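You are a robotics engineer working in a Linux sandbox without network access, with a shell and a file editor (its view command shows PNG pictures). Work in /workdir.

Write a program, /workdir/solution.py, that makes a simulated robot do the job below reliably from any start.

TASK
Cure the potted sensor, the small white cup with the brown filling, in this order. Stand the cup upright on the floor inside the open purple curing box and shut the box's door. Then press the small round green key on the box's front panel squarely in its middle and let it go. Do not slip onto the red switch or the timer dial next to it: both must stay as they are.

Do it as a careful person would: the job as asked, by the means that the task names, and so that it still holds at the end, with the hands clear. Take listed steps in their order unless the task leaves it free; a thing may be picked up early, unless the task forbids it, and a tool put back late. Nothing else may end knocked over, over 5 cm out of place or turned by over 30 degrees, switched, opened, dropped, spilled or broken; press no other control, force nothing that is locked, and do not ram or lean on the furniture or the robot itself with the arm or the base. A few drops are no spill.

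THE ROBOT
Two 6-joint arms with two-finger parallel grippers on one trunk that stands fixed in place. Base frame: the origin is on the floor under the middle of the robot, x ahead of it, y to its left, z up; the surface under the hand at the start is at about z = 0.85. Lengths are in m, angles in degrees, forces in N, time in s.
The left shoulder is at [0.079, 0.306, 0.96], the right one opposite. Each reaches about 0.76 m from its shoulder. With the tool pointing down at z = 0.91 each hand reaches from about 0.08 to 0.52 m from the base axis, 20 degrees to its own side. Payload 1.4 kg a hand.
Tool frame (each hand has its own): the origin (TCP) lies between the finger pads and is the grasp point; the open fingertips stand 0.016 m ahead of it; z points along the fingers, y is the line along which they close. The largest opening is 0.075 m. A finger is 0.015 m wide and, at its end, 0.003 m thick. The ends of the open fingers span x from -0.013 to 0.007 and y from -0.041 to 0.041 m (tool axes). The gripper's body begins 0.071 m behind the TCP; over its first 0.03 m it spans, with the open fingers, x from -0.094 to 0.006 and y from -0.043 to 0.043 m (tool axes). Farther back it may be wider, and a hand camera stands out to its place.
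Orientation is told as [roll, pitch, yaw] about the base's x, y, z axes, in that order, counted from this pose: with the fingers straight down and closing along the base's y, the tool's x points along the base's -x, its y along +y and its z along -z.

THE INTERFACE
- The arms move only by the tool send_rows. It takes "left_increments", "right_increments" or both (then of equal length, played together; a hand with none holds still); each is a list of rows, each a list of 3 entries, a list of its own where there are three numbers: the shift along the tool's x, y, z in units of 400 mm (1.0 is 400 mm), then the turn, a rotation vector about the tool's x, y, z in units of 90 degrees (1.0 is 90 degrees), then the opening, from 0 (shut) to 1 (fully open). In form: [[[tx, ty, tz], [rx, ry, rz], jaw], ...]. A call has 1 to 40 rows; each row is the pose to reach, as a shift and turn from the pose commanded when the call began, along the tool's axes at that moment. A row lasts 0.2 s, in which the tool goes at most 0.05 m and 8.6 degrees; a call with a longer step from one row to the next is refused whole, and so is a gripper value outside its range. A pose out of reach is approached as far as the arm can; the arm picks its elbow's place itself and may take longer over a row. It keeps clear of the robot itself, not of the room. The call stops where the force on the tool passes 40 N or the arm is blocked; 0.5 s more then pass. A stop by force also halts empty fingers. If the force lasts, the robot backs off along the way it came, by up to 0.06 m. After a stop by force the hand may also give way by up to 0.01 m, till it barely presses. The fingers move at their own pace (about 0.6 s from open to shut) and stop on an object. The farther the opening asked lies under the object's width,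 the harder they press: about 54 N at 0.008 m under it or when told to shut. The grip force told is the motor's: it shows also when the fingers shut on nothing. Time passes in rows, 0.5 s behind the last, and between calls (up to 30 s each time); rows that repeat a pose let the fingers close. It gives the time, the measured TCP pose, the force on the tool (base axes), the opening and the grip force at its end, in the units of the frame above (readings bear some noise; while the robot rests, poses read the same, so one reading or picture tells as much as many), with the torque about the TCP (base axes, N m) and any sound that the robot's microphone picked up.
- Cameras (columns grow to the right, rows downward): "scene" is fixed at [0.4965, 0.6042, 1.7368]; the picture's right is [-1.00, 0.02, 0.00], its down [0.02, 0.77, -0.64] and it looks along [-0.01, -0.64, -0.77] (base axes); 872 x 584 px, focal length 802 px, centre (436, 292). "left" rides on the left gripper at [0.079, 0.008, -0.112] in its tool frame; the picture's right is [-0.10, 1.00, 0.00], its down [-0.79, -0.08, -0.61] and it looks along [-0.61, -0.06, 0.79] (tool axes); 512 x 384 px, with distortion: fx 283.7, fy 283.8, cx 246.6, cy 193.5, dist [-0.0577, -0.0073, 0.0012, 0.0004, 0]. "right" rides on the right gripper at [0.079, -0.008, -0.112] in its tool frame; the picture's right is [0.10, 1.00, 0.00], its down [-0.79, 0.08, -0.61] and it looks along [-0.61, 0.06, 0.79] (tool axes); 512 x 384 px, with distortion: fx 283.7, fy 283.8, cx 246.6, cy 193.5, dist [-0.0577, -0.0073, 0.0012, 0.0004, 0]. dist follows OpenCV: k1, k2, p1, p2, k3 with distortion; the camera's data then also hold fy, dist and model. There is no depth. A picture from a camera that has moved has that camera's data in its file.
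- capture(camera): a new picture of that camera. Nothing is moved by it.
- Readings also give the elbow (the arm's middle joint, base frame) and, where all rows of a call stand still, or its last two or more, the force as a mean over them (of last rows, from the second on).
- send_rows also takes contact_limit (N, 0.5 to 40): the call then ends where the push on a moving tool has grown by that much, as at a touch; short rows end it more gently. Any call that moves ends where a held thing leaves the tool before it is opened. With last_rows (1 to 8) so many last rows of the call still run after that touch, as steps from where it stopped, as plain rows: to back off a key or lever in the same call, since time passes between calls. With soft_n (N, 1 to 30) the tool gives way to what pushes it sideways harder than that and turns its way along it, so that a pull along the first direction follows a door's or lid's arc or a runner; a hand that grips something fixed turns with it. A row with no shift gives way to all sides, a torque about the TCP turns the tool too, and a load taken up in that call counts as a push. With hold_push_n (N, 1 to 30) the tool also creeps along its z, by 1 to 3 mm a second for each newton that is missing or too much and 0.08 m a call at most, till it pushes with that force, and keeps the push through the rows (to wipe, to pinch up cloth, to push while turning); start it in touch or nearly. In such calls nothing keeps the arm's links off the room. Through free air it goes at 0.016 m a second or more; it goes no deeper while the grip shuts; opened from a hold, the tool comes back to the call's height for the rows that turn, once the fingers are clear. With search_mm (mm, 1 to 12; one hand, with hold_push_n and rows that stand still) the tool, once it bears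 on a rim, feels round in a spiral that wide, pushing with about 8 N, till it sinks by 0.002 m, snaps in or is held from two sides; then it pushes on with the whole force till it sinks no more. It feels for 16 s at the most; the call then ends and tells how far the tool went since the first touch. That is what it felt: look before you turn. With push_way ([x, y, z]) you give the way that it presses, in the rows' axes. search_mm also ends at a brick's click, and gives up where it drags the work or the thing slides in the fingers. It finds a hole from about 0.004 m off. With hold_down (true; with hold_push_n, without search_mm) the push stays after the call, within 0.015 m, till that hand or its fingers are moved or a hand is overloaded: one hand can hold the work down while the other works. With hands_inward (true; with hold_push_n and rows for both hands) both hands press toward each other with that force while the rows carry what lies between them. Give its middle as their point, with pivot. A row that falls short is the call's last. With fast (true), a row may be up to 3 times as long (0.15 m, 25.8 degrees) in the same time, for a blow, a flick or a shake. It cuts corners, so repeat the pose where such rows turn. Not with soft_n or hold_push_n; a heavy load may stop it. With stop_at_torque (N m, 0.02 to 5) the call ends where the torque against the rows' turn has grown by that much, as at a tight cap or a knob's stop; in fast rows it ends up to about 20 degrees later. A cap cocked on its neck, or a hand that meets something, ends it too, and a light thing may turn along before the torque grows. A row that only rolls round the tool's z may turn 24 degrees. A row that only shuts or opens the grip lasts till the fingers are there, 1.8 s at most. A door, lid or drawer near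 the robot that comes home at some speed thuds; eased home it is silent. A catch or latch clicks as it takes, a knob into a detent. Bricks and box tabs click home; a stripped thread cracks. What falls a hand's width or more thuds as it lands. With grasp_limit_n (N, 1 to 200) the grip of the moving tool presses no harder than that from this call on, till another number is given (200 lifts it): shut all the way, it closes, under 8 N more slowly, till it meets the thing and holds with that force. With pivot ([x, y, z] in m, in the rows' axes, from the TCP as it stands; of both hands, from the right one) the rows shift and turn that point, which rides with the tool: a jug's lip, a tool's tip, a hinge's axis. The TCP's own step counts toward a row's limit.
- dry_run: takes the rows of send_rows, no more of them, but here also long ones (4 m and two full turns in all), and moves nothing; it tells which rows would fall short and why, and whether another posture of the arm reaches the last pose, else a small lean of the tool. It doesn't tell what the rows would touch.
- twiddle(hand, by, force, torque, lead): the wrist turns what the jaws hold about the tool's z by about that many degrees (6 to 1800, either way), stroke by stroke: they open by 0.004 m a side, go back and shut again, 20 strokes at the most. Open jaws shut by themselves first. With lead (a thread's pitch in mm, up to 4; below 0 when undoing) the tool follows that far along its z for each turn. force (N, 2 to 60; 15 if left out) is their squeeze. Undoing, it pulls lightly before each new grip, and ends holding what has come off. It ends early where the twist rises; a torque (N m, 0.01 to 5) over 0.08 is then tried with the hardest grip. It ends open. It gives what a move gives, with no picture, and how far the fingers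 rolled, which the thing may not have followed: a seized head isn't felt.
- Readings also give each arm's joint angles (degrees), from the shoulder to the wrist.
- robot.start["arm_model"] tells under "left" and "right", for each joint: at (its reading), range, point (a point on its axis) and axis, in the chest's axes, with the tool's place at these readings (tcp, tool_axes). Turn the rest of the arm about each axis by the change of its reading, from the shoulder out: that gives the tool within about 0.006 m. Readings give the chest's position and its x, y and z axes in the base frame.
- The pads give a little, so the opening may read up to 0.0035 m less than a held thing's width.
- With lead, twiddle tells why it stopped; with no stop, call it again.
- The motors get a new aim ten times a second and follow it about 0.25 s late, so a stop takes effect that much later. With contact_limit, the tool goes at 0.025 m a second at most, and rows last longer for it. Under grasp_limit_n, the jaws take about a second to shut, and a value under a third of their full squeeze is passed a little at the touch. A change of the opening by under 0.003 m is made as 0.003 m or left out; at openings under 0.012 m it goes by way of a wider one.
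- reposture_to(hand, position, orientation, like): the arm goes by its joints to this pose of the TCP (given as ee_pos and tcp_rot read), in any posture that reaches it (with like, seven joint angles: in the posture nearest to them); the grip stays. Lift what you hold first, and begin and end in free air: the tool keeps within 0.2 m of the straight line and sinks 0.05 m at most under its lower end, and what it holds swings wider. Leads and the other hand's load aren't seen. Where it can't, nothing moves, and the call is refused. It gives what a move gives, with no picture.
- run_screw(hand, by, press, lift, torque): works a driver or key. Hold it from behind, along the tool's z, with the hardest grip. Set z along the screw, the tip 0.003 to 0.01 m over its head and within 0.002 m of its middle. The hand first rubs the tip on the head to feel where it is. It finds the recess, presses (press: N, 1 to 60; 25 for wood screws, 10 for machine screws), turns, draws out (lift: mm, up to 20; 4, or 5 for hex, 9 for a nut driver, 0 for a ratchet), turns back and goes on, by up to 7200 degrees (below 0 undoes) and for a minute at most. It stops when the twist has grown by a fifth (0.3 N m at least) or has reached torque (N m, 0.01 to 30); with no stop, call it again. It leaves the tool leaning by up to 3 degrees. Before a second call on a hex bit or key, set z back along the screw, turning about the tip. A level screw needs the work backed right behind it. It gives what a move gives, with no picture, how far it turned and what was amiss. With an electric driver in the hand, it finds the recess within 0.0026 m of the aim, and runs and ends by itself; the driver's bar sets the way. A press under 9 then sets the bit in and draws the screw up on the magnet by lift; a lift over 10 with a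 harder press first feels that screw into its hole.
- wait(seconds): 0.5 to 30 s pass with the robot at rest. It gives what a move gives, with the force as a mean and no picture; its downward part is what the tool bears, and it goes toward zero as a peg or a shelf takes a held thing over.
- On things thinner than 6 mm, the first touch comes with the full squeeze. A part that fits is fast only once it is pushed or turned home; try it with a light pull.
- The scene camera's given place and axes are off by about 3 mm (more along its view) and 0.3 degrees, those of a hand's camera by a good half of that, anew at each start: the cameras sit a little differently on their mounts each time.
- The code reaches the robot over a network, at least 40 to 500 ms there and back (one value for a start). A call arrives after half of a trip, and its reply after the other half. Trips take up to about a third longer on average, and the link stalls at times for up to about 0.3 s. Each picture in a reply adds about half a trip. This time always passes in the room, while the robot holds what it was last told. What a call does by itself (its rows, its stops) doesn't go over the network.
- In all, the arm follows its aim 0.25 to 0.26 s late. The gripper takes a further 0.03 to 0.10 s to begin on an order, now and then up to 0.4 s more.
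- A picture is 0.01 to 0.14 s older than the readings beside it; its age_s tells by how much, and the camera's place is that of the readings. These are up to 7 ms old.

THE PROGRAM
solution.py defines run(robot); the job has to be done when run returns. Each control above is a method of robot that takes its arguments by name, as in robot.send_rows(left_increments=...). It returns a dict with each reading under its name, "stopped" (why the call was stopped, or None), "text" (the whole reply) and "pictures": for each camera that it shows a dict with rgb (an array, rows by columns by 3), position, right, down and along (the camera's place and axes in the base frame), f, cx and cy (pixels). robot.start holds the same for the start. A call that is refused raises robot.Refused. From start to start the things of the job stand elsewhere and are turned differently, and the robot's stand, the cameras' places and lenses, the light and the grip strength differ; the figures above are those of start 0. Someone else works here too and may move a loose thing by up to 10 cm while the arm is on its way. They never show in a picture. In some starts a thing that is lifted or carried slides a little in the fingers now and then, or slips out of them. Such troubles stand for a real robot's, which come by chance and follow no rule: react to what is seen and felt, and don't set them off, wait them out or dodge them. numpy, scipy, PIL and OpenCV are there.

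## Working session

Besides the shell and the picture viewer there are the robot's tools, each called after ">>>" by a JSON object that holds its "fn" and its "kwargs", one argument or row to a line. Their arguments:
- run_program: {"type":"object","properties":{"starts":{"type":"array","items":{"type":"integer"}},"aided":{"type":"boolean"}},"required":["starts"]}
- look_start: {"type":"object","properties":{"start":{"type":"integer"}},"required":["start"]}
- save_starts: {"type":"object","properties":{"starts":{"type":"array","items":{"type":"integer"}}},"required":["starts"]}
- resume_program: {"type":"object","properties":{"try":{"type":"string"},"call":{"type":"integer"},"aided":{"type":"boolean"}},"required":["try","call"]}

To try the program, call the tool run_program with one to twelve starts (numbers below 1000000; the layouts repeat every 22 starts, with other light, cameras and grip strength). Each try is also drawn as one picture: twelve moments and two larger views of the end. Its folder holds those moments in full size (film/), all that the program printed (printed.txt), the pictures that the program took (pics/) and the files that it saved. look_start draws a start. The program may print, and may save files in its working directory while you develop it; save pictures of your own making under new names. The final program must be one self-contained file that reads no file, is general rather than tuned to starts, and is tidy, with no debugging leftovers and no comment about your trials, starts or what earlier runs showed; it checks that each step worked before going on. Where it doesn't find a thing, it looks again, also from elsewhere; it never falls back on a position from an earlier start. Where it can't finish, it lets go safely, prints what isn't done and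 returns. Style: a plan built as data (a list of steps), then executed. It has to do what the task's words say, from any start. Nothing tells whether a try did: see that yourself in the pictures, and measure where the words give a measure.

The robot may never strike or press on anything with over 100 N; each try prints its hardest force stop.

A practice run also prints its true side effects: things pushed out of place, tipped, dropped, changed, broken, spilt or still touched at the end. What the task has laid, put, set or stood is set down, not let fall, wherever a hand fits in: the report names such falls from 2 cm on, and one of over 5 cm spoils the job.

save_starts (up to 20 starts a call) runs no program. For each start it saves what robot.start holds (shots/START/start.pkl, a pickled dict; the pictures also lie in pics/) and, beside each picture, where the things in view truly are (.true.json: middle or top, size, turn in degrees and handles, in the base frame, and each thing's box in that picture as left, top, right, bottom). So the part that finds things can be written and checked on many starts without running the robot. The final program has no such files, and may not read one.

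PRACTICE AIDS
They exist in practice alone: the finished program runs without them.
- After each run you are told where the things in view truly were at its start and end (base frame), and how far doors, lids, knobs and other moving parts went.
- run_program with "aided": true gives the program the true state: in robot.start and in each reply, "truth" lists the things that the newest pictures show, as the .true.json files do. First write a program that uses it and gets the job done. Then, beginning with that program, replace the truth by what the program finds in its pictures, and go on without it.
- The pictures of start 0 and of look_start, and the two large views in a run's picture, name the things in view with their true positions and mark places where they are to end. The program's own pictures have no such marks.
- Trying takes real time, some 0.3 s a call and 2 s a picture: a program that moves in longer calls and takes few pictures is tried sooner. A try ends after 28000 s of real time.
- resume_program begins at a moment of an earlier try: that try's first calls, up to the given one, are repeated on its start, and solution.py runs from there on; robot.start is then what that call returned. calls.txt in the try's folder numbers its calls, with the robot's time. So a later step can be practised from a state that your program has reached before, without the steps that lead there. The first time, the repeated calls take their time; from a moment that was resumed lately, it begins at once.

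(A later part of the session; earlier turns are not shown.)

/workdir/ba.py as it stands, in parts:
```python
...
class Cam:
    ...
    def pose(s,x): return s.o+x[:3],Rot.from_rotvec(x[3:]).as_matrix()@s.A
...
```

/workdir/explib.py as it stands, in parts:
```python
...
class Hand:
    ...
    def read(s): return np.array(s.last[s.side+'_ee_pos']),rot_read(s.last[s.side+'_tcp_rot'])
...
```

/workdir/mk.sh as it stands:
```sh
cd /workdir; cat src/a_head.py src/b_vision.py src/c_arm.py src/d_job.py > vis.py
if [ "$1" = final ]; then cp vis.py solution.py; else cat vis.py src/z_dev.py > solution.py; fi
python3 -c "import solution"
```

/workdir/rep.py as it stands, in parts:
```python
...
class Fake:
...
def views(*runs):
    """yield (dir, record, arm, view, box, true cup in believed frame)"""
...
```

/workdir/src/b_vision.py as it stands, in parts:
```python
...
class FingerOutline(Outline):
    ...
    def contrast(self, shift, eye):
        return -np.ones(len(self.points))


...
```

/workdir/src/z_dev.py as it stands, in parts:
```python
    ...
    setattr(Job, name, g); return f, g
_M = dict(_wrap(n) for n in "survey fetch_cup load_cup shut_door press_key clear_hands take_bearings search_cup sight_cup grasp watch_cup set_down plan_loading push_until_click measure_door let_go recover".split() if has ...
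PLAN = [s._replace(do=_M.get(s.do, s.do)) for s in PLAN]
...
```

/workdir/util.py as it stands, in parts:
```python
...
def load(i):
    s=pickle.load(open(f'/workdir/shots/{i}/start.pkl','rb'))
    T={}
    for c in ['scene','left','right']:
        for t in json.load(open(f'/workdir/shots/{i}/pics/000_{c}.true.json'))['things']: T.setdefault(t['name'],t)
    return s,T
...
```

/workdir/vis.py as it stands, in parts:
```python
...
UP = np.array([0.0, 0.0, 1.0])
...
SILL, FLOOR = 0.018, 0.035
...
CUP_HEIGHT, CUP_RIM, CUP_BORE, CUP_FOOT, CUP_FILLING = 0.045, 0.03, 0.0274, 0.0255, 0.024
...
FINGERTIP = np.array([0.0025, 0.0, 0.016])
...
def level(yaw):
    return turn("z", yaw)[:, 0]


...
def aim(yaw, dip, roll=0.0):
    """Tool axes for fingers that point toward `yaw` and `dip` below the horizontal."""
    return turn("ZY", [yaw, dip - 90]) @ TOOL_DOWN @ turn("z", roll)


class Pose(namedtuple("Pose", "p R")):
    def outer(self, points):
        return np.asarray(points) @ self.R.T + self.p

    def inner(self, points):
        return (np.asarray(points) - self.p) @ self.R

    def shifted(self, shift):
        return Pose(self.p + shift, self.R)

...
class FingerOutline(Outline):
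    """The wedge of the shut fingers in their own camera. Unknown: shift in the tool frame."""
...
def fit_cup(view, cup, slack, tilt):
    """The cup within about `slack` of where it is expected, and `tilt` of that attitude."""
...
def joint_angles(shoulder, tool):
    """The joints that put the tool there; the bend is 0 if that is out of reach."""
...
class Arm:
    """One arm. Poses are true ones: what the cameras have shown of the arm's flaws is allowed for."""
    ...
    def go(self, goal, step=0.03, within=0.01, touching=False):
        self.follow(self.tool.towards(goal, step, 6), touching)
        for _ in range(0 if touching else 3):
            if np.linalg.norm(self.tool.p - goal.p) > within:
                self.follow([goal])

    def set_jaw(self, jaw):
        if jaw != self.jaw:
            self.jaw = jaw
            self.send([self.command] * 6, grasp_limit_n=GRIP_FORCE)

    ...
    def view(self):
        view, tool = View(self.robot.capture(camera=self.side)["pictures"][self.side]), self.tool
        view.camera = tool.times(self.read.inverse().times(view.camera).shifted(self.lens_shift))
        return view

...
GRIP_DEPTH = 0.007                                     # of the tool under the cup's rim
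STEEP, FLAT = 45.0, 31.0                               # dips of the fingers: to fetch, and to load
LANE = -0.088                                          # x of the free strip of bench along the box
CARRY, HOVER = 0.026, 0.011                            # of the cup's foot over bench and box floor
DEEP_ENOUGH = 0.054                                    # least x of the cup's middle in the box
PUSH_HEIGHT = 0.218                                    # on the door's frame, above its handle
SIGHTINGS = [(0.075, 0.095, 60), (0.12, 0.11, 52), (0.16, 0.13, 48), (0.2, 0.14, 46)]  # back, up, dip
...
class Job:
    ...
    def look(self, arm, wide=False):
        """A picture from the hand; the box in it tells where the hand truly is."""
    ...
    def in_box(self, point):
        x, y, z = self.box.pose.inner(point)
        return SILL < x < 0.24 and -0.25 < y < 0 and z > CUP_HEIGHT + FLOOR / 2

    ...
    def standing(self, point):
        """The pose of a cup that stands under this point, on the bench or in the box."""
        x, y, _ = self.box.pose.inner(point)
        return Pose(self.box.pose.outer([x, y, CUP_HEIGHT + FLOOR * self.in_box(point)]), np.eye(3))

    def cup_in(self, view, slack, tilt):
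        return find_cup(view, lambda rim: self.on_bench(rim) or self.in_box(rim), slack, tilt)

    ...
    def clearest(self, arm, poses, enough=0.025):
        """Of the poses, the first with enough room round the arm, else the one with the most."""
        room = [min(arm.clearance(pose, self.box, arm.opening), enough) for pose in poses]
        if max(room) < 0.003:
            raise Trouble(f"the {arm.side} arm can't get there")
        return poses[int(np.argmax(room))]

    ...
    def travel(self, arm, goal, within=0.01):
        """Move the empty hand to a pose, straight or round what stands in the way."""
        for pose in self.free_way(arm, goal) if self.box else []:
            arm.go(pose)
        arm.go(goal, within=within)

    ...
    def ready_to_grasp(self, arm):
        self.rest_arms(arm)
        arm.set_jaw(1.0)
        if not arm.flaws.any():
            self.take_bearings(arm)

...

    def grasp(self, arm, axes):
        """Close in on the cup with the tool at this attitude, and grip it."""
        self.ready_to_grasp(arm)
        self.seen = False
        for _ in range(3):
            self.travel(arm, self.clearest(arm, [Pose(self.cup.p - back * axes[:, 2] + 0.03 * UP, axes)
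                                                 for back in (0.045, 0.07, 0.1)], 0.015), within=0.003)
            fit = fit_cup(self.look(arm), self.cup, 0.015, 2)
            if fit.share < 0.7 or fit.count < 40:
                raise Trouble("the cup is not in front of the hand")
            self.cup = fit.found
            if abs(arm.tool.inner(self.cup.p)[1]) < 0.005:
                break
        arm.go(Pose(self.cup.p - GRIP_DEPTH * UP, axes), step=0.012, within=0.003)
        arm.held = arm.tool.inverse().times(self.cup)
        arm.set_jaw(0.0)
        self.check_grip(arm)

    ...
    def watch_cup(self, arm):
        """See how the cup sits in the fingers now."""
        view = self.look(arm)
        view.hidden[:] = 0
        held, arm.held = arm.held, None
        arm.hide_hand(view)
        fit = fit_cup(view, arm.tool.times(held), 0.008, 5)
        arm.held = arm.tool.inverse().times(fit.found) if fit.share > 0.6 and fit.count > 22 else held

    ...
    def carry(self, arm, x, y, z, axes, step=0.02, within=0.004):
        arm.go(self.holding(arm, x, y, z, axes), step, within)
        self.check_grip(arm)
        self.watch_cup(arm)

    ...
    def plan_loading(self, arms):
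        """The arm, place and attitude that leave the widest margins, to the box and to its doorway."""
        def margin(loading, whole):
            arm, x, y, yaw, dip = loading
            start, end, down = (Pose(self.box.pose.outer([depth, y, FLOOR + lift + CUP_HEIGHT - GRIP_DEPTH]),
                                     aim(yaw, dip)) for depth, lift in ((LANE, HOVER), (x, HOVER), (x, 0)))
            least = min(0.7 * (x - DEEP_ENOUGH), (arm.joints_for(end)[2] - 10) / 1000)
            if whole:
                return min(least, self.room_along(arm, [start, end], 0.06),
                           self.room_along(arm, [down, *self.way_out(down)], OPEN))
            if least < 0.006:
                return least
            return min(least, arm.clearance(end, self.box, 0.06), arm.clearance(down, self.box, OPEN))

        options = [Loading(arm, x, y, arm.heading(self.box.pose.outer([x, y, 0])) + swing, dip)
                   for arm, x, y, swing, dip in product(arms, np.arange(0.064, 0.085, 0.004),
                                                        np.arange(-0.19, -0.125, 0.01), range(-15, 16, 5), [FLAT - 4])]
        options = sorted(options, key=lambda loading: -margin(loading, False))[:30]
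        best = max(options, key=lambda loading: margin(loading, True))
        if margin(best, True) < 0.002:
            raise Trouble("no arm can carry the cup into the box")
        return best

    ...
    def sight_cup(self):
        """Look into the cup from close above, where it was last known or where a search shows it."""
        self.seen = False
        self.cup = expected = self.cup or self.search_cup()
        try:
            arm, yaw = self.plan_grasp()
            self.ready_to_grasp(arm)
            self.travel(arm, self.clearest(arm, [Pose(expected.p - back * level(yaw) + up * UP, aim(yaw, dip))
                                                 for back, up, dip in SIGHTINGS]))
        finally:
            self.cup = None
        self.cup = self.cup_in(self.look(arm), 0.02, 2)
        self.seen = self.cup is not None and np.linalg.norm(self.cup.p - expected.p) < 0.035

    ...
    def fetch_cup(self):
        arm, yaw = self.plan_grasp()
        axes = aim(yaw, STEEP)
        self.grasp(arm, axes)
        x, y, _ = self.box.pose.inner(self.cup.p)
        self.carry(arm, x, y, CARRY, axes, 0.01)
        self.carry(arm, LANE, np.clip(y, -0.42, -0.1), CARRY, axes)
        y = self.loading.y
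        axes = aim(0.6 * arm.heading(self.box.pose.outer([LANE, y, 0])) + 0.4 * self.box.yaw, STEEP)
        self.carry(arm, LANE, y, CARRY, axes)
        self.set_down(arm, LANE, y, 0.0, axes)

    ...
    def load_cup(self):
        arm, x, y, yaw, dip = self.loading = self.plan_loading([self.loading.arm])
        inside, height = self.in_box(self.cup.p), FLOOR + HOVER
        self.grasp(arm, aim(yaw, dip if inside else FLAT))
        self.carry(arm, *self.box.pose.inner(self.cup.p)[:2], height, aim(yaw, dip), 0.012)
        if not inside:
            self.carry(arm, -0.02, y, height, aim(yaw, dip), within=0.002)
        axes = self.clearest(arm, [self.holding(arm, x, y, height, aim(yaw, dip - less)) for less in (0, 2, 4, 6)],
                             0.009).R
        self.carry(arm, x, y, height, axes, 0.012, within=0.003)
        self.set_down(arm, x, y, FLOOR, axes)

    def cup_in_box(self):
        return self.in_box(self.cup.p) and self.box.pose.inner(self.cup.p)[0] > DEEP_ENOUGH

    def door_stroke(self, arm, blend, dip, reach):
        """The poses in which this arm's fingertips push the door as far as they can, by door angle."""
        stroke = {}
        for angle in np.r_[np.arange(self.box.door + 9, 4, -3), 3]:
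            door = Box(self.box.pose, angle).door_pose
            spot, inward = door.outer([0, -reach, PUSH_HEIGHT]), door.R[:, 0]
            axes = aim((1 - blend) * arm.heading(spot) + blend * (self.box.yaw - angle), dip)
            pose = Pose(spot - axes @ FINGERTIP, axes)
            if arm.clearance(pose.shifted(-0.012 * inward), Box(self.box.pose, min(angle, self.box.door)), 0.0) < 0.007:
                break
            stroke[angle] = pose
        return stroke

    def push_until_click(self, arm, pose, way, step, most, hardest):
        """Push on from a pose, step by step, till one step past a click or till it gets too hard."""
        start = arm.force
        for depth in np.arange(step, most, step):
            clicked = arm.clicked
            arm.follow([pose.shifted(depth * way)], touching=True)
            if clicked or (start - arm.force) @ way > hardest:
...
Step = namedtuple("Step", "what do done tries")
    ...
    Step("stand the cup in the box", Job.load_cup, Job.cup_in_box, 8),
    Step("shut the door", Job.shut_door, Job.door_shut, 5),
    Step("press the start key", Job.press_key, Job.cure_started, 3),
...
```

View /workdir/v/a.png

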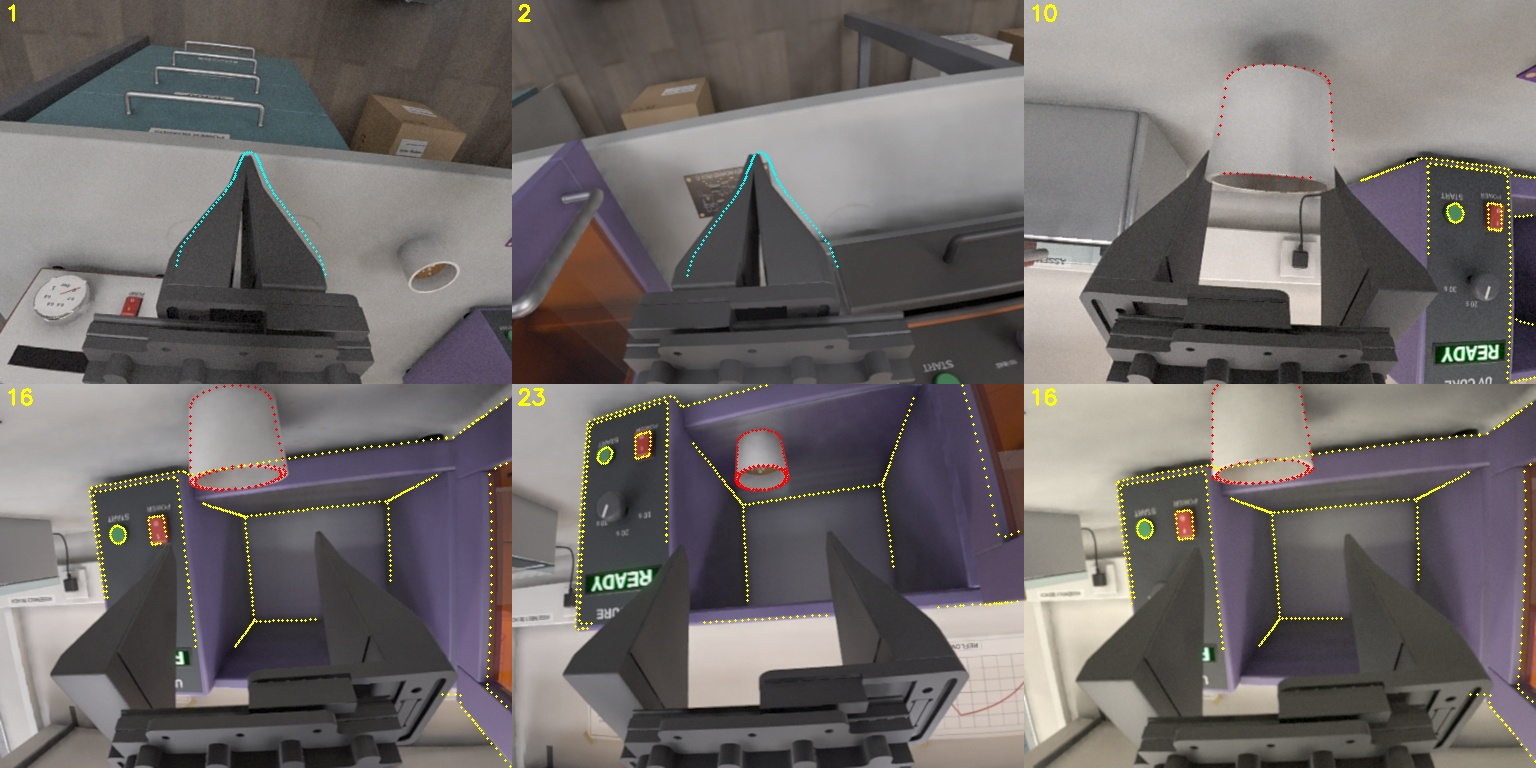

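```bash
cd /workdir; python3 - <<'E'
p='/workdir/src/d_job.py'; s=open(p).read()
s=s.replace('''DEEP_ENOUGH = 0.054                                    # least x of the cup's middle in the box
''','''ON_FLOOR, DEEP_ENOUGH = 0.046, 0.06                    # least x of the cup: to stand, and to stay
''')
s=s.replace('''    def grasp(self, arm, axes):
        """Close in on the cup with the tool at this attitude, and grip it."""
        self.ready_to_grasp(arm)
        self.seen = False
        for _ in range(3):
            self.travel(arm, self.clearest(arm, [Pose(self.cup.p - back * axes[:, 2] + 0.03 * UP, axes)
                                                 for back in (0.045, 0.07, 0.1)], 0.015), within=0.003)
''','''    def grasp(self, arm, yaw, dip):
        """Line the hand up with the cup, close in to this attitude, and grip."""
        self.ready_to_grasp(arm)
        self.seen = False
        for _ in range(3):
            self.travel(arm, self.clearest(arm, [Pose(self.cup.p - back * level(yaw) + 0.06 * UP, aim(yaw, STEEP))
                                                 for back in (0.035, 0.055, 0.075)], 0.015), within=0.003)
''')
s=s.replace("arm.go(Pose(self.cup.p - GRIP_DEPTH * UP, axes), step=0.012, within=0.003)","arm.go(Pose(self.cup.p - GRIP_DEPTH * UP, aim(yaw, dip)), step=0.012, within=0.003)")
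s=s.replace("least = min(0.7 * (x - DEEP_ENOUGH),","least = min(0.45 * (x - ON_FLOOR),").replace("np.arange(0.064, 0.085, 0.004)","np.arange(0.052, 0.081, 0.004)")
s=s.replace('''        axes = aim(yaw, STEEP)
        self.grasp(arm, axes)
        x, y, _ = self.box.pose.inner(self.cup.p)
''','''        self.grasp(arm, yaw, STEEP)
        (x, y, _), axes = self.box.pose.inner(self.cup.p), aim(yaw, STEEP)
''')
s=s.replace('''        inside, height = self.in_box(self.cup.p), FLOOR + HOVER
        self.grasp(arm, aim(yaw, dip if inside else FLAT))
        self.carry(arm, *self.box.pose.inner(self.cup.p)[:2], height, aim(yaw, dip), 0.012)
        if not inside:
            self.carry(arm, -0.02, y, height, aim(yaw, dip), within=0.002)
''','''        height = FLOOR + HOVER
        self.grasp(arm, yaw, FLAT)
        self.carry(arm, LANE, y, height, aim(yaw, dip), 0.012)
        self.carry(arm, -0.02, y, height, aim(yaw, dip), within=0.002)
''')
s=s.replace('''    def cup_in_box(self):
        return self.in_box(self.cup.p) and self.box.pose.inner(self.cup.p)[0] > DEEP_ENOUGH
''','''    def cup_in_box(self):
        return self.in_box(self.cup.p)

    def nudge_cup(self):
        """Slide the cup farther in, with the shut fingertips low on its wall."""
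        def behind(gap):
            return Pose(wall - gap * level(yaw) - axes @ FINGERTIP, axes)

        arm, _, _, yaw, dip = self.loading
        axes, push = aim(yaw, dip), DEEP_ENOUGH + 0.018 - self.box.pose.inner(self.cup.p)[0]
        wall = self.standing(self.cup.p).outer([0, 0, -0.6 * CUP_HEIGHT]) - CUP_BORE * level(yaw)
        arm.set_jaw(0.0)
        self.travel(arm, behind(0.045))
        self.look(arm)
        arm.go(behind(0.008), 0.012, within=0.002)
        self.cup, self.seen = self.cup.shifted(push * level(yaw)), False
        arm.go(behind(-push), 0.005, touching=True)
        arm.go(behind(0.06), 0.012)

    def cup_well_inside(self):
        return self.box.pose.inner(self.cup.p)[0] > DEEP_ENOUGH
''')
s=s.replace('''    Step("shut the door",''','''    Step("have the cup well clear of the doorway", Job.nudge_cup, Job.cup_well_inside, 3),
    Step("shut the door",''')
s=s.replace('''        self.cup = self.cup_in(self.look(arm), 0.02, 2)
''','''        view = self.look(arm)
        self.cup = self.cup_in(view, 0.02, 2)
        if self.cup is None and self.in_box(expected.p):      # the filling hardly shows in there
            fit = fit_cup(view, expected, 0.02, 2)
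            self.cup = fit.found if fit.share > 0.6 and fit.count > 50 else None
''')
open(p,'w').write(s)
E
sh mk.sh
cat > t7.py <<'E'
from rep import *
import vis,sys
for d in sorted(glob.glob('runs/009_*')):
    st=int(d.split('start')[1]);s,T=load(st%22);f=Fake();f.start=s
    for r in pickle.load(open(d+'/views.pkl','rb')):
        if r['opening']>0.003 or not (r['n']<3 or r['box'] and r['box'][1]==0): continue
        a=Arm(f,r['side']);a.read=Pose(*r['read']);a.joints=joint_angles(a.shoulder,a.read);f.p=r['pic'];v=a.view();out=[]
        for c in (1,2):
            FingerOutline.contrast=lambda self,sh,eye:np.full(len(self.points),c)
            ft=FingerOutline(a.tool).fit(v,[.002]*3,(8,5,3,2,2));out.append('%.2f %s'%(ft.share,ft.found*1e3))
        print(st,r['n'],r['side'],*out,ft.doubt*1e3)
E
python3 t7.py
```

```text
0 1 right 0.86 [ 0.9 -1.3  0.2] 0.86 [ 0.9 -1.3  0.2] [0.9 0.1 1.6]
0 2 left 0.80 [-1.2  0.4 -0.8] 0.84 [-1.2  0.4 -0.7] [1.  0.1 1.6]
0 23 right 0.58 [ 1.  -0.2 -0. ] 0.73 [ 1.6 -0.8  0. ] [0.8 0.1 1.4]
0 24 right 0.31 [1.4 0.  0.2] 0.86 [ 1.3 -0.2  0.7] [0.7 0.1 1.3]
0 25 right 0.24 [ 1.8  0.3 -0.1] 0.83 [ 1.4 -0.7  0.2] [0.8 0.1 1.4]
0 26 right 0.27 [ 1.2 -0.2  0.1] 0.88 [ 1.2 -0.9  0.6] [0.7 0.1 1.3]
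0 27 right 0.30 [ 1.5 -0.  -0.2] 0.92 [ 1.6 -0.4 -0. ] [0.8 0.1 1.4]
1 1 right 0.89 [-1.5 -0.6 -1.3] 0.89 [-1.5 -0.6 -1.3] [0.9 0.1 1.5]
1 2 left 0.82 [-1.3 -0.1 -1.1] 0.82 [-1.3 -0.1 -1.1] [0.9 0.2 1.6]
1 25 right 0.46 [-2.5  0.2 -1.4] 0.66 [-1.4 -0.5 -2.1] [0.9 0.1 1.5]
1 26 right 0.36 [-1.5  0.6 -1. ] 0.76 [-2.  -0.4 -1.8] [0.8 0.1 1.4]
1 27 right 0.29 [-0.4  1.3 -0.9] 0.78 [-0.4  1.3 -0.8] [0.7 0.1 1.3]
1 28 right 0.24 [-0.8  0.4 -1.6] 0.78 [-2.  -0.4 -0.3] [0.8 0.1 1.3]
1 29 right 0.36 [-1.6  0.4 -1.8] 0.78 [-1.6  0.3 -1.5] [0.7 0.1 1.2]
14 1 right 0.83 [ 0.4 -0.6  0.1] 0.83 [ 0.4 -0.6  0.1] [0.9 0.1 1.5]
14 2 left 0.64 [-0.1 -0.1 -0.2] 0.64 [-0.1 -0.1 -0.2] [0.9 0.1 1.5]
14 23 right 0.60 [-1.1 -0.6 -1. ] 0.67 [-0.2 -1.3 -1.3] [0.9 0.1 1.5]
14 24 right 0.37 [-0.5 -0.4 -0.7] 0.75 [-0.4 -0.7 -0.4] [0.8 0.1 1.3]
14 25 right 0.30 [ 0.6 -0.4 -0.2] 0.73 [-0.5 -1.8 -0.5] [0.7 0.1 1.3]
14 26 right 0.29 [-0.8 -0.6 -1. ] 0.86 [-1.  -1.2  0.1] [0.8 0.1 1.3]
14 27 right 0.27 [-0.2 -0.4 -1.1] 0.84 [-0.3 -0.9 -0.1] [0.7 0.1 1.2]
14 28 right 0.36 [ 0.1 -0.7 -1.1] 0.78 [ 0.1 -0.8 -0.7] [0.7 0.1 1.3]
15 1 right 0.89 [-0.6 -1.8 -0.3] 0.89 [-0.6 -1.8 -0.3] [0.9 0.1 1.5]
15 2 left 0.81 [ 0.5 -1.5 -0.2] 0.80 [ 0.5 -1.5 -0.2] [0.9 0.2 1.6]
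15 26 right 0.49 [-0.3 -0.6 -0.7] 0.75 [ 0.1 -1.  -0.9] [0.9 0.1 1.5]
15 27 right 0.40 [-0.1 -0.7 -1.1] 0.83 [-0.5 -1.1 -0.1] [0.7 0.1 1.3]
15 28 right 0.36 [ 0.6 -0.1 -0.4] 0.94 [-0.1 -1.3 -0.2] [0.7 0.1 1.3]
15 29 right 0.36 [ 0.1 -0.7 -1.1] 0.86 [-0.2 -1.4 -0.2] [0.8 0.1 1.3]
15 30 right 0.35 [-0.1 -0.7 -1.4] 0.84 [-0.5 -0.9 -0.8] [0.8 0.1 1.3]
3 1 right 0.90 [0.6 0.8 0.1] 0.90 [0.6 0.8 0.1] [0.9 0.1 1.5]
3 2 left 0.82 [-0.1  1.5 -0.6] 0.82 [-0.1  1.5 -0.6] [0.9 0.1 1.5]
5 1 right 0.87 [-0.3 -0.4 -0.6] 0.87 [-0.3 -0.4 -0.6] [0.9 0.1 1.6]
5 2 left 0.83 [-0.8 -0.6 -0.4] 0.83 [-0.8 -0.6 -0.4] [0.9 0.2 1.6]
5 21 right 0.59 [-1.8 -0.5 -1.1] 0.76 [-0.8 -1.1 -1.8] [0.9 0.1 1.5]
5 22 right 0.46 [-1.3 -0.1 -1.8] 0.76 [-1.2 -0.6 -1.2] [0.8 0.1 1.3]
5 23 right 0.28 [-0.7  0.6 -1. ] 0.75 [-1.6 -0.4 -1. ] [0.7 0.1 1.2]
5 24 right 0.23 [-0.9  0.6 -1.7] 0.84 [-2.  -0.2 -0.5] [0.7 0.1 1.2]
5 25 right 0.41 [-0.9 -0.1 -1.7] 0.83 [-1.  -0.2 -1.2] [0.7 0.1 1.2]
```

```bash
cd /workdir; sed -i 's/        return -np.ones(len(self.points))/        return np.full(len(self.points), EITHER)/' src/b_vision.py
sed -i 's/let_go recover"/let_go recover nudge_cup"/' src/z_dev.py
sh mk.sh; echo "DEEP_ENOUGH = 0.075" >> solution.py; tail -3 solution.py
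```

```text
    finally:
        _pk.dump(_KEEP, open("views.pkl", "wb")); _log("END clock %.0f real %.0f calls %d" % (_R[0].clock, _time.time() - t, _R[0].calls))
DEEP_ENOUGH = 0.075
```

>>> {"fn": "run_program", "kwargs": {
  "starts": [3,31,2,4,7,10],
  "aided": true
}}

```text
start 3: the program ran to its end; ended at 164 s after 129 calls; force stops 0; side effects: none; picture: runs/010_start3/film.png
truly, at the start (base frame, m): potted sensor cup middle [0.615, -0.335, 0.873], turned 120.0 degrees; curing box floor top [0.76, 0.018, 0.885], turned -90.0 degrees; curing box door middle [0.504, 0.143, 0.976], turned to 90.0 degrees (shut 0.0, open 110.0); curing box start key middle [0.63, -0.177, 0.912], slid to -0.0 (shut 0.0, open 0.003); curing box power switch middle [0.628, -0.13, 0.912], turned to 7.0 degrees (shut -7.0, open 7.0); curing box timer dial middle [0.619, -0.155, 0.978], turned to 20.0 degrees (shut -70.0, open 70.0); loaded board middle [0.48, 0.27, 0.851], turned -90.0 degrees; lacquered board middle [0.47, -0.2, 0.856], turned -90.0 degrees; reflow oven start key middle [0.568, 0.43, 1.03], slid to -0.0 (shut 0.0, open 0.003); reflow oven profile dial middle [0.557, 0.51, 1.015], turned to -70.0 degrees (shut -70.0, open 70.0); reflow oven drawer middle [0.621, 0.56, 0.909], slid to 0.0 (shut 0.0, open 0.23); vacuum chamber lid middle [0.718, -0.57, 0.97], turned to -0.0 degrees (shut 0.0, open 100.0)
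truly, at the end (base frame, m): potted sensor cup middle [0.729, -0.011, 0.908], turned 143.0 degrees; curing box door middle [0.504, 0.143, 0.976], turned to 90.0 degrees (shut 0.0, open 110.0); curing box start key middle [0.63, -0.177, 0.912], slid to -0.0 (shut 0.0, open 0.003); curing box power switch middle [0.628, -0.13, 0.912], turned to 7.0 degrees (shut -7.0, open 7.0); curing box timer dial middle [0.619, -0.155, 0.978], turned to 20.0 degrees (shut -70.0, open 70.0); reflow oven profile dial middle [0.557, 0.51, 1.015], turned to -70.0 degrees (shut -70.0, open 70.0); reflow oven start key middle [0.568, 0.43, 1.03], slid to -0.0 (shut 0.0, open 0.003); loaded board middle [0.48, 0.27, 0.851], turned -90.0 degrees; lacquered board middle [0.47, -0.2, 0.856], turned -90.0 degrees; reflow oven drawer middle [0.621, 0.56, 0.909], slid to 0.0 (shut 0.0, open 0.23)
truly, parts that move: curing box door turns from 0 (shut) to 110 (open) degrees: 90 at the start, 90 to 90 on the way, 90 at the end; curing box start key slides from 0 (shut) to 3 (open) mm: -0 at the start, -0 to -0 on the way, -0 at the end; curing box power switch turns from -7 (shut) to 7 (open) degrees: 7 at the start, 7 to 7 on the way, 7 at the end; curing box timer dial turns from -70 (shut) to 70 (open) degrees: 20 at the start, 20 to 20 on the way, 20 at the end; reflow oven start key slides from 0 (shut) to 3 (open) mm: -0 at the start, -0 to -0 on the way, -0 at the end; reflow oven profile dial turns from -70 (shut) to 70 (open) degrees: -70 at the start, -70 to -70 on the way, -70 at the end; reflow oven drawer slides from 0 (shut) to 230 (open) mm: 0 at the start, 0 to 0 on the way, 0 at the end; vacuum chamber lid turns from 0 (shut) to 100 (open) degrees: -0 at the start, -0 to -0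 on the way, -0 at the end
Trouble: the right arm can't get there
Trouble: the right arm can't get there
Trouble: the right arm can't get there
Trouble: the right arm can't get there
Trouble: the right arm can't get there
Trouble: the right arm can't get there
Trouble: the right arm can't get there
Trouble: the right arm can't get there
Trouble: the right arm can't get there
Trouble: the right arm can't get there
Trouble: the right arm can't get there
Trouble: the right arm can't get there
Trouble: the right arm can't get there
Trouble: the right arm can't get there
Trouble: the right arm can't get there
Trouble: the right arm can't get there
Trouble: the right arm can't get there
Trouble: the right arm can't get there
Trouble: the right arm can't get there
Trouble: the right arm can't get there
Trouble: the right arm can't get there
Trouble: the right arm can't get there
Trouble: the right arm can't get there
Trouble: the right arm can't get there
Trouble: the right arm can't get there
Trouble: the right arm can't get there
Trouble: the right arm can't get there
Not done: see where the cup stands; bring the cup in front of the box; stand the cup in the box; have the cup well clear of the doorway; shut the door; press the start key; take the hands away

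start 31: the program ran to its end; ended at 183 s after 118 calls; force stops 0; side effects: none; picture: runs/010_start31/film.png
truly, at the start (base frame, m): potted sensor cup middle [0.446, -0.565, 0.873], turned -154.0 degrees; curing box floor top [0.762, -0.454, 0.885], turned -135.0 degrees; curing box door middle [0.669, -0.185, 0.976], turned to 90.0 degrees (shut 0.0, open 110.0); curing box start key middle [0.532, -0.5, 0.912], slid to -0.0 (shut 0.0, open 0.003); curing box power switch middle [0.564, -0.465, 0.912], turned to 7.0 degrees (shut -7.0, open 7.0); curing box timer dial middle [0.54, -0.476, 0.978], turned to 20.0 degrees (shut -70.0, open 70.0); vacuum chamber pump switch middle [0.114, -0.856, 0.91], turned to -7.0 degrees (shut -7.0, open 7.0); vacuum chamber lid middle [0.317, -0.84, 0.97], turned to -0.0 degrees (shut 0.0, open 100.0); lacquered board middle [0.403, -0.403, 0.856], turned -135.0 degrees; power boards drawer middle [0.182, -0.861, 0.665], slid to 0.0 (shut 0.0, open 0.425); vacuum chamber middle [0.245, -0.902, 0.944], turned -135.0 degrees; vacuum chamber vent valve middle [0.106, -0.955, 1.046], turned to 0.0 degrees (shut 0.0, open 90.0); scrap drawer middle [0.182, -0.861, 0.5], slid to 0.0 (shut 0.0, open 0.425)
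truly, at the end (base frame, m): curing box door middle [0.68, -0.366, 0.976], turned to 0.0 degrees (shut 0.0, open 110.0); curing box start key middle [0.532, -0.5, 0.912], slid to -0.0 (shut 0.0, open 0.003); curing box power switch middle [0.564, -0.465, 0.912], turned to 7.0 degrees (shut -7.0, open 7.0); curing box timer dial middle [0.54, -0.476, 0.978], turned to 20.0 degrees (shut -70.0, open 70.0); lacquered board middle [0.403, -0.403, 0.856], turned -135.0 degrees; vacuum chamber lid middle [0.317, -0.84, 0.97], turned to -0.0 degrees (shut 0.0, open 100.0); vacuum chamber pump switch middle [0.114, -0.856, 0.91], turned to -7.0 degrees (shut -7.0, open 7.0)
truly, parts that move: curing box door turns from 0 (shut) to 110 (open) degrees: 90 at the start, 0 to 90 on the way, 0 at the end; curing box start key slides from 0 (shut) to 3 (open) mm: -0 at the start, -0 to 2 on the way, -0 at the end; curing box power switch turns from -7 (shut) to 7 (open) degrees: 7 at the start, 7 to 7 on the way, 7 at the end; curing box timer dial turns from -70 (shut) to 70 (open) degrees: 20 at the start, 20 to 20 on the way, 20 at the end; vacuum chamber pump switch turns from -7 (shut) to 7 (open) degrees: -7 at the start, -7 to -7 on the way, -7 at the end; vacuum chamber lid turns from 0 (shut) to 100 (open) degrees: -0 at the start, -0 to -0 on the way, -0 at the end; power boards drawer slides from 0 (shut) to 425 (open) mm: 0 at the start, 0 to 0 on the way, 0 at the end; vacuum chamber vent valve turns from 0 (shut) to 90 (open) degrees: 0 at the start, 0 to 0 on the way, 0 at the end
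Trouble: the cup is not in front of the hand
The cup is in the shut box, and the start key was pressed.

start 2: the program ran to its end; ended at 199 s after 107 calls; force stops 0; side effects: none; picture: runs/010_start2/film.png
truly, at the start (base frame, m): potted sensor cup middle [0.477, -0.367, 0.873], turned 116.0 degrees; curing box floor top [0.76, 0.018, 0.885], turned -90.0 degrees; curing box door middle [0.504, 0.143, 0.976], turned to 90.0 degrees (shut 0.0, open 110.0); curing box start key middle [0.63, -0.177, 0.912], slid to -0.0 (shut 0.0, open 0.003); curing box power switch middle [0.628, -0.13, 0.912], turned to 7.0 degrees (shut -7.0, open 7.0); curing box timer dial middle [0.619, -0.155, 0.978], turned to 20.0 degrees (shut -70.0, open 70.0); loaded board middle [0.48, 0.27, 0.851], turned -90.0 degrees; reflow oven start key middle [0.568, 0.43, 1.03], slid to -0.0 (shut 0.0, open 0.003); vacuum chamber pump switch middle [0.586, -0.725, 0.91], turned to -7.0 degrees (shut -7.0, open 7.0); reflow oven drawer middle [0.621, 0.56, 0.909], slid to 0.0 (shut 0.0, open 0.23); lacquered board middle [0.47, -0.2, 0.856], turned -90.0 degrees; power boards drawer middle [0.638, -0.68, 0.665], slid to 0.0 (shut 0.0, open 0.425); vacuum chamber lid middle [0.718, -0.57, 0.97], turned to -0.0 degrees (shut 0.0, open 100.0)
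truly, at the end (base frame, m): curing box door middle [0.639, 0.022, 0.976], turned to 0.0 degrees (shut 0.0, open 110.0); curing box start key middle [0.63, -0.177, 0.912], slid to -0.0 (shut 0.0, open 0.003); curing box power switch middle [0.628, -0.13, 0.912], turned to 7.0 degrees (shut -7.0, open 7.0); curing box timer dial middle [0.619, -0.155, 0.978], turned to 20.0 degrees (shut -70.0, open 70.0); reflow oven start key middle [0.568, 0.43, 1.03], slid to -0.0 (shut 0.0, open 0.003); loaded board middle [0.48, 0.27, 0.851], turned -90.0 degrees; lacquered board middle [0.47, -0.2, 0.856], turned -90.0 degrees; reflow oven drawer middle [0.621, 0.56, 0.909], slid to 0.0 (shut 0.0, open 0.23)
truly, parts that move: curing box door turns from 0 (shut) to 110 (open) degrees: 90 at the start, 0 to 90 on the way, 0 at the end; curing box start key slides from 0 (shut) to 3 (open) mm: -0 at the start, -0 to 3 on the way, -0 at the end; curing box power switch turns from -7 (shut) to 7 (open) degrees: 7 at the start, 7 to 7 on the way, 7 at the end; curing box timer dial turns from -70 (shut) to 70 (open) degrees: 20 at the start, 20 to 20 on the way, 20 at the end; reflow oven start key slides from 0 (shut) to 3 (open) mm: -0 at the start, -0 to -0 on the way, -0 at the end; vacuum chamber pump switch turns from -7 (shut) to 7 (open) degrees: -7 at the start, -7 to -7 on the way, -7 at the end; reflow oven drawer slides from 0 (shut) to 230 (open) mm: 0 at the start, 0 to 0 on the way, 0 at the end; power boards drawer slides from 0 (shut) to 425 (open) mm: 0 at the start, 0 to 0 on the way, 0 at the end
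Trouble: the cup is not in front of the hand
The cup is in the shut box, and the start key was pressed.

start 4: the program ran to its end; ended at 177 s after 101 calls; force stops 0; side effects: none; picture: runs/010_start4/film.png
truly, at the start (base frame, m): potted sensor cup middle [0.554, -0.35, 0.873], turned 169.0 degrees; curing box floor top [0.76, 0.018, 0.885], turned -90.0 degrees; curing box door middle [0.504, 0.143, 0.976], turned to 90.0 degrees (shut 0.0, open 110.0); curing box start key middle [0.63, -0.177, 0.912], slid to -0.0 (shut 0.0, open 0.003); curing box power switch middle [0.628, -0.13, 0.912], turned to 7.0 degrees (shut -7.0, open 7.0); curing box timer dial middle [0.619, -0.155, 0.978], turned to 20.0 degrees (shut -70.0, open 70.0); loaded board middle [0.48, 0.27, 0.851], turned -90.0 degrees; reflow oven start key middle [0.568, 0.43, 1.03], slid to -0.0 (shut 0.0, open 0.003); reflow oven profile dial middle [0.557, 0.51, 1.015], turned to -70.0 degrees (shut -70.0, open 70.0); vacuum chamber pump switch middle [0.586, -0.725, 0.91], turned to -7.0 degrees (shut -7.0, open 7.0); reflow oven drawer middle [0.621, 0.56, 0.909], slid to 0.0 (shut 0.0, open 0.23); lacquered board middle [0.47, -0.2, 0.856], turned -90.0 degrees; power boards drawer middle [0.638, -0.68, 0.665], slid to 0.0 (shut 0.0, open 0.425); vacuum chamber lid middle [0.718, -0.57, 0.97], turned to -0.0 degrees (shut 0.0, open 100.0)
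truly, at the end (base frame, m): curing box door middle [0.639, 0.022, 0.976], turned to 0.0 degrees (shut 0.0, open 110.0); curing box start key middle [0.63, -0.177, 0.912], slid to -0.0 (shut 0.0, open 0.003); curing box power switch middle [0.628, -0.13, 0.912], turned to 7.0 degrees (shut -7.0, open 7.0); curing box timer dial middle [0.619, -0.155, 0.978], turned to 20.0 degrees (shut -70.0, open 70.0); reflow oven profile dial middle [0.557, 0.51, 1.015], turned to -70.0 degrees (shut -70.0, open 70.0); reflow oven start key middle [0.568, 0.43, 1.03], slid to -0.0 (shut 0.0, open 0.003); loaded board middle [0.48, 0.27, 0.851], turned -90.0 degrees; lacquered board middle [0.47, -0.2, 0.856], turned -90.0 degrees
truly, parts that move: curing box door turns from 0 (shut) to 110 (open) degrees: 90 at the start, 0 to 90 on the way, 0 at the end; curing box start key slides from 0 (shut) to 3 (open) mm: -0 at the start, -0 to 3 on the way, -0 at the end; curing box power switch turns from -7 (shut) to 7 (open) degrees: 7 at the start, 7 to 7 on the way, 7 at the end; curing box timer dial turns from -70 (shut) to 70 (open) degrees: 20 at the start, 20 to 20 on the way, 20 at the end; reflow oven start key slides from 0 (shut) to 3 (open) mm: -0 at the start, -0 to -0 on the way, -0 at the end; reflow oven profile dial turns from -70 (shut) to 70 (open) degrees: -70 at the start, -70 to -70 on the way, -70 at the end; vacuum chamber pump switch turns from -7 (shut) to 7 (open) degrees: -7 at the start, -7 to -7 on the way, -7 at the end; reflow oven drawer slides from 0 (shut) to 230 (open) mm: 0 at the start, 0 to 0 on the way, 0 at the end
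The cup is in the shut box, and the start key was pressed.

start 7: the program ran to its end; ended at 35 s after 17 calls; force stops 0; side effects: none; picture: runs/010_start7/film.png
truly, at the start (base frame, m): potted sensor cup middle [0.465, -0.334, 0.873], turned 134.0 degrees; curing box door middle [0.504, 0.143, 0.976], turned to 90.0 degrees (shut 0.0, open 110.0); curing box start key middle [0.63, -0.177, 0.912], slid to -0.0 (shut 0.0, open 0.003); curing box power switch middle [0.628, -0.13, 0.912], turned to 7.0 degrees (shut -7.0, open 7.0); curing box timer dial middle [0.619, -0.155, 0.978], turned to 20.0 degrees (shut -70.0, open 70.0); loaded board middle [0.48, 0.27, 0.851], turned -90.0 degrees; reflow oven profile dial middle [0.557, 0.51, 1.015], turned to -70.0 degrees (shut -70.0, open 70.0); vacuum chamber pump switch middle [0.586, -0.725, 0.91], turned to -7.0 degrees (shut -7.0, open 7.0); reflow oven drawer middle [0.621, 0.56, 0.909], slid to 0.0 (shut 0.0, open 0.23); lacquered board middle [0.47, -0.2, 0.856], turned -90.0 degrees; power boards drawer middle [0.638, -0.68, 0.665], slid to 0.0 (shut 0.0, open 0.425); vacuum chamber lid middle [0.718, -0.57, 0.97], turned to -0.0 degrees (shut 0.0, open 100.0)
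truly, at the end (base frame, m): potted sensor cup middle [0.465, -0.334, 0.873], turned 134.0 degrees; curing box door middle [0.504, 0.143, 0.976], turned to 90.0 degrees (shut 0.0, open 110.0); curing box start key middle [0.63, -0.177, 0.912], slid to -0.0 (shut 0.0, open 0.003); curing box power switch middle [0.628, -0.13, 0.912], turned to 7.0 degrees (shut -7.0, open 7.0); curing box timer dial middle [0.619, -0.155, 0.978], turned to 20.0 degrees (shut -70.0, open 70.0); reflow oven profile dial middle [0.557, 0.51, 1.015], turned to -70.0 degrees (shut -70.0, open 70.0); reflow oven start key middle [0.568, 0.43, 1.03], slid to -0.0 (shut 0.0, open 0.003); loaded board middle [0.48, 0.27, 0.851], turned -90.0 degrees; lacquered board middle [0.47, -0.2, 0.856], turned -90.0 degrees; reflow oven power switch middle [0.566, 0.725, 1.03], turned to -7.0 degrees (shut -7.0, open 7.0); reflow oven drawer middle [0.621, 0.56, 0.909], slid to 0.0 (shut 0.0, open 0.23)
truly, parts that move: curing box door turns from 0 (shut) to 110 (open) degrees: 90 at the start, 90 to 90 on the way, 90 at the end; curing box start key slides from 0 (shut) to 3 (open) mm: -0 at the start, -0 to -0 on the way, -0 at the end; curing box power switch turns from -7 (shut) to 7 (open) degrees: 7 at the start, 7 to 7 on the way, 7 at the end; curing box timer dial turns from -70 (shut) to 70 (open) degrees: 20 at the start, 20 to 20 on the way, 20 at the end; reflow oven profile dial turns from -70 (shut) to 70 (open) degrees: -70 at the start, -70 to -70 on the way, -70 at the end; vacuum chamber pump switch turns from -7 (shut) to 7 (open) degrees: -7 at the start, -7 to -7 on the way, -7 at the end; reflow oven drawer slides from 0 (shut) to 230 (open) mm: 0 at the start, 0 to 0 on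 the way, 0 at the end; power boards drawer slides from 0 (shut) to 425 (open) mm: 0 at the start, 0 to 0 on the way, 0 at the end
Trouble: no arm can carry the cup into the box
Trouble: no arm can carry the cup into the box
Not done: find the curing box; see where the cup stands; bring the cup in front of the box; stand the cup in the box; have the cup well clear of the doorway; shut the door; press the start key; take the hands away

start 10: the program ran to its end; ended at 167 s after 101 calls; force stops 0; side effects: none; picture: runs/010_start10/film.png
truly, at the start (base frame, m): potted sensor cup middle [0.462, -0.449, 0.873], turned -67.0 degrees; curing box floor top [0.76, 0.018, 0.885], turned -90.0 degrees; curing box door middle [0.504, 0.143, 0.976], turned to 90.0 degrees (shut 0.0, open 110.0); curing box start key middle [0.63, -0.177, 0.912], slid to -0.0 (shut 0.0, open 0.003); curing box power switch middle [0.628, -0.13, 0.912], turned to 7.0 degrees (shut -7.0, open 7.0); curing box timer dial middle [0.619, -0.155, 0.978], turned to 20.0 degrees (shut -70.0, open 70.0); loaded board middle [0.48, 0.27, 0.851], turned -90.0 degrees; reflow oven start key middle [0.568, 0.43, 1.03], slid to -0.0 (shut 0.0, open 0.003); vacuum chamber pump switch middle [0.586, -0.725, 0.91], turned to -7.0 degrees (shut -7.0, open 7.0); reflow oven drawer middle [0.621, 0.56, 0.909], slid to 0.0 (shut 0.0, open 0.23); lacquered board middle [0.47, -0.2, 0.856], turned -90.0 degrees; power boards drawer middle [0.638, -0.68, 0.665], slid to 0.0 (shut 0.0, open 0.425); vacuum chamber lid middle [0.718, -0.57, 0.97], turned to -0.0 degrees (shut 0.0, open 100.0)
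truly, at the end (base frame, m): curing box door middle [0.639, 0.022, 0.976], turned to 0.0 degrees (shut 0.0, open 110.0); curing box start key middle [0.63, -0.177, 0.912], slid to -0.0 (shut 0.0, open 0.003); curing box power switch middle [0.628, -0.13, 0.912], turned to 7.0 degrees (shut -7.0, open 7.0); curing box timer dial middle [0.619, -0.155, 0.978], turned to 20.0 degrees (shut -70.0, open 70.0); reflow oven start key middle [0.568, 0.43, 1.03], slid to -0.0 (shut 0.0, open 0.003); loaded board middle [0.48, 0.27, 0.851], turned -90.0 degrees; lacquered board middle [0.47, -0.2, 0.856], turned -90.0 degrees; reflow oven drawer middle [0.621, 0.56, 0.909], slid to 0.0 (shut 0.0, open 0.23)
truly, parts that move: curing box door turns from 0 (shut) to 110 (open) degrees: 90 at the start, -0 to 90 on the way, 0 at the end; curing box start key slides from 0 (shut) to 3 (open) mm: -0 at the start, -0 to 3 on the way, -0 at the end; curing box power switch turns from -7 (shut) to 7 (open) degrees: 7 at the start, 7 to 7 on the way, 7 at the end; curing box timer dial turns from -70 (shut) to 70 (open) degrees: 20 at the start, 20 to 20 on the way, 20 at the end; reflow oven start key slides from 0 (shut) to 3 (open) mm: -0 at the start, -0 to -0 on the way, -0 at the end; vacuum chamber pump switch turns from -7 (shut) to 7 (open) degrees: -7 at the start, -7 to -7 on the way, -7 at the end; reflow oven drawer slides from 0 (shut) to 230 (open) mm: 0 at the start, 0 to 0 on the way, 0 at the end; power boards drawer slides from 0 (shut) to 425 (open) mm: 0 at the start, 0 to 0 on the way, 0 at the end
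The cup is in the shut box, and the start key was pressed.
```

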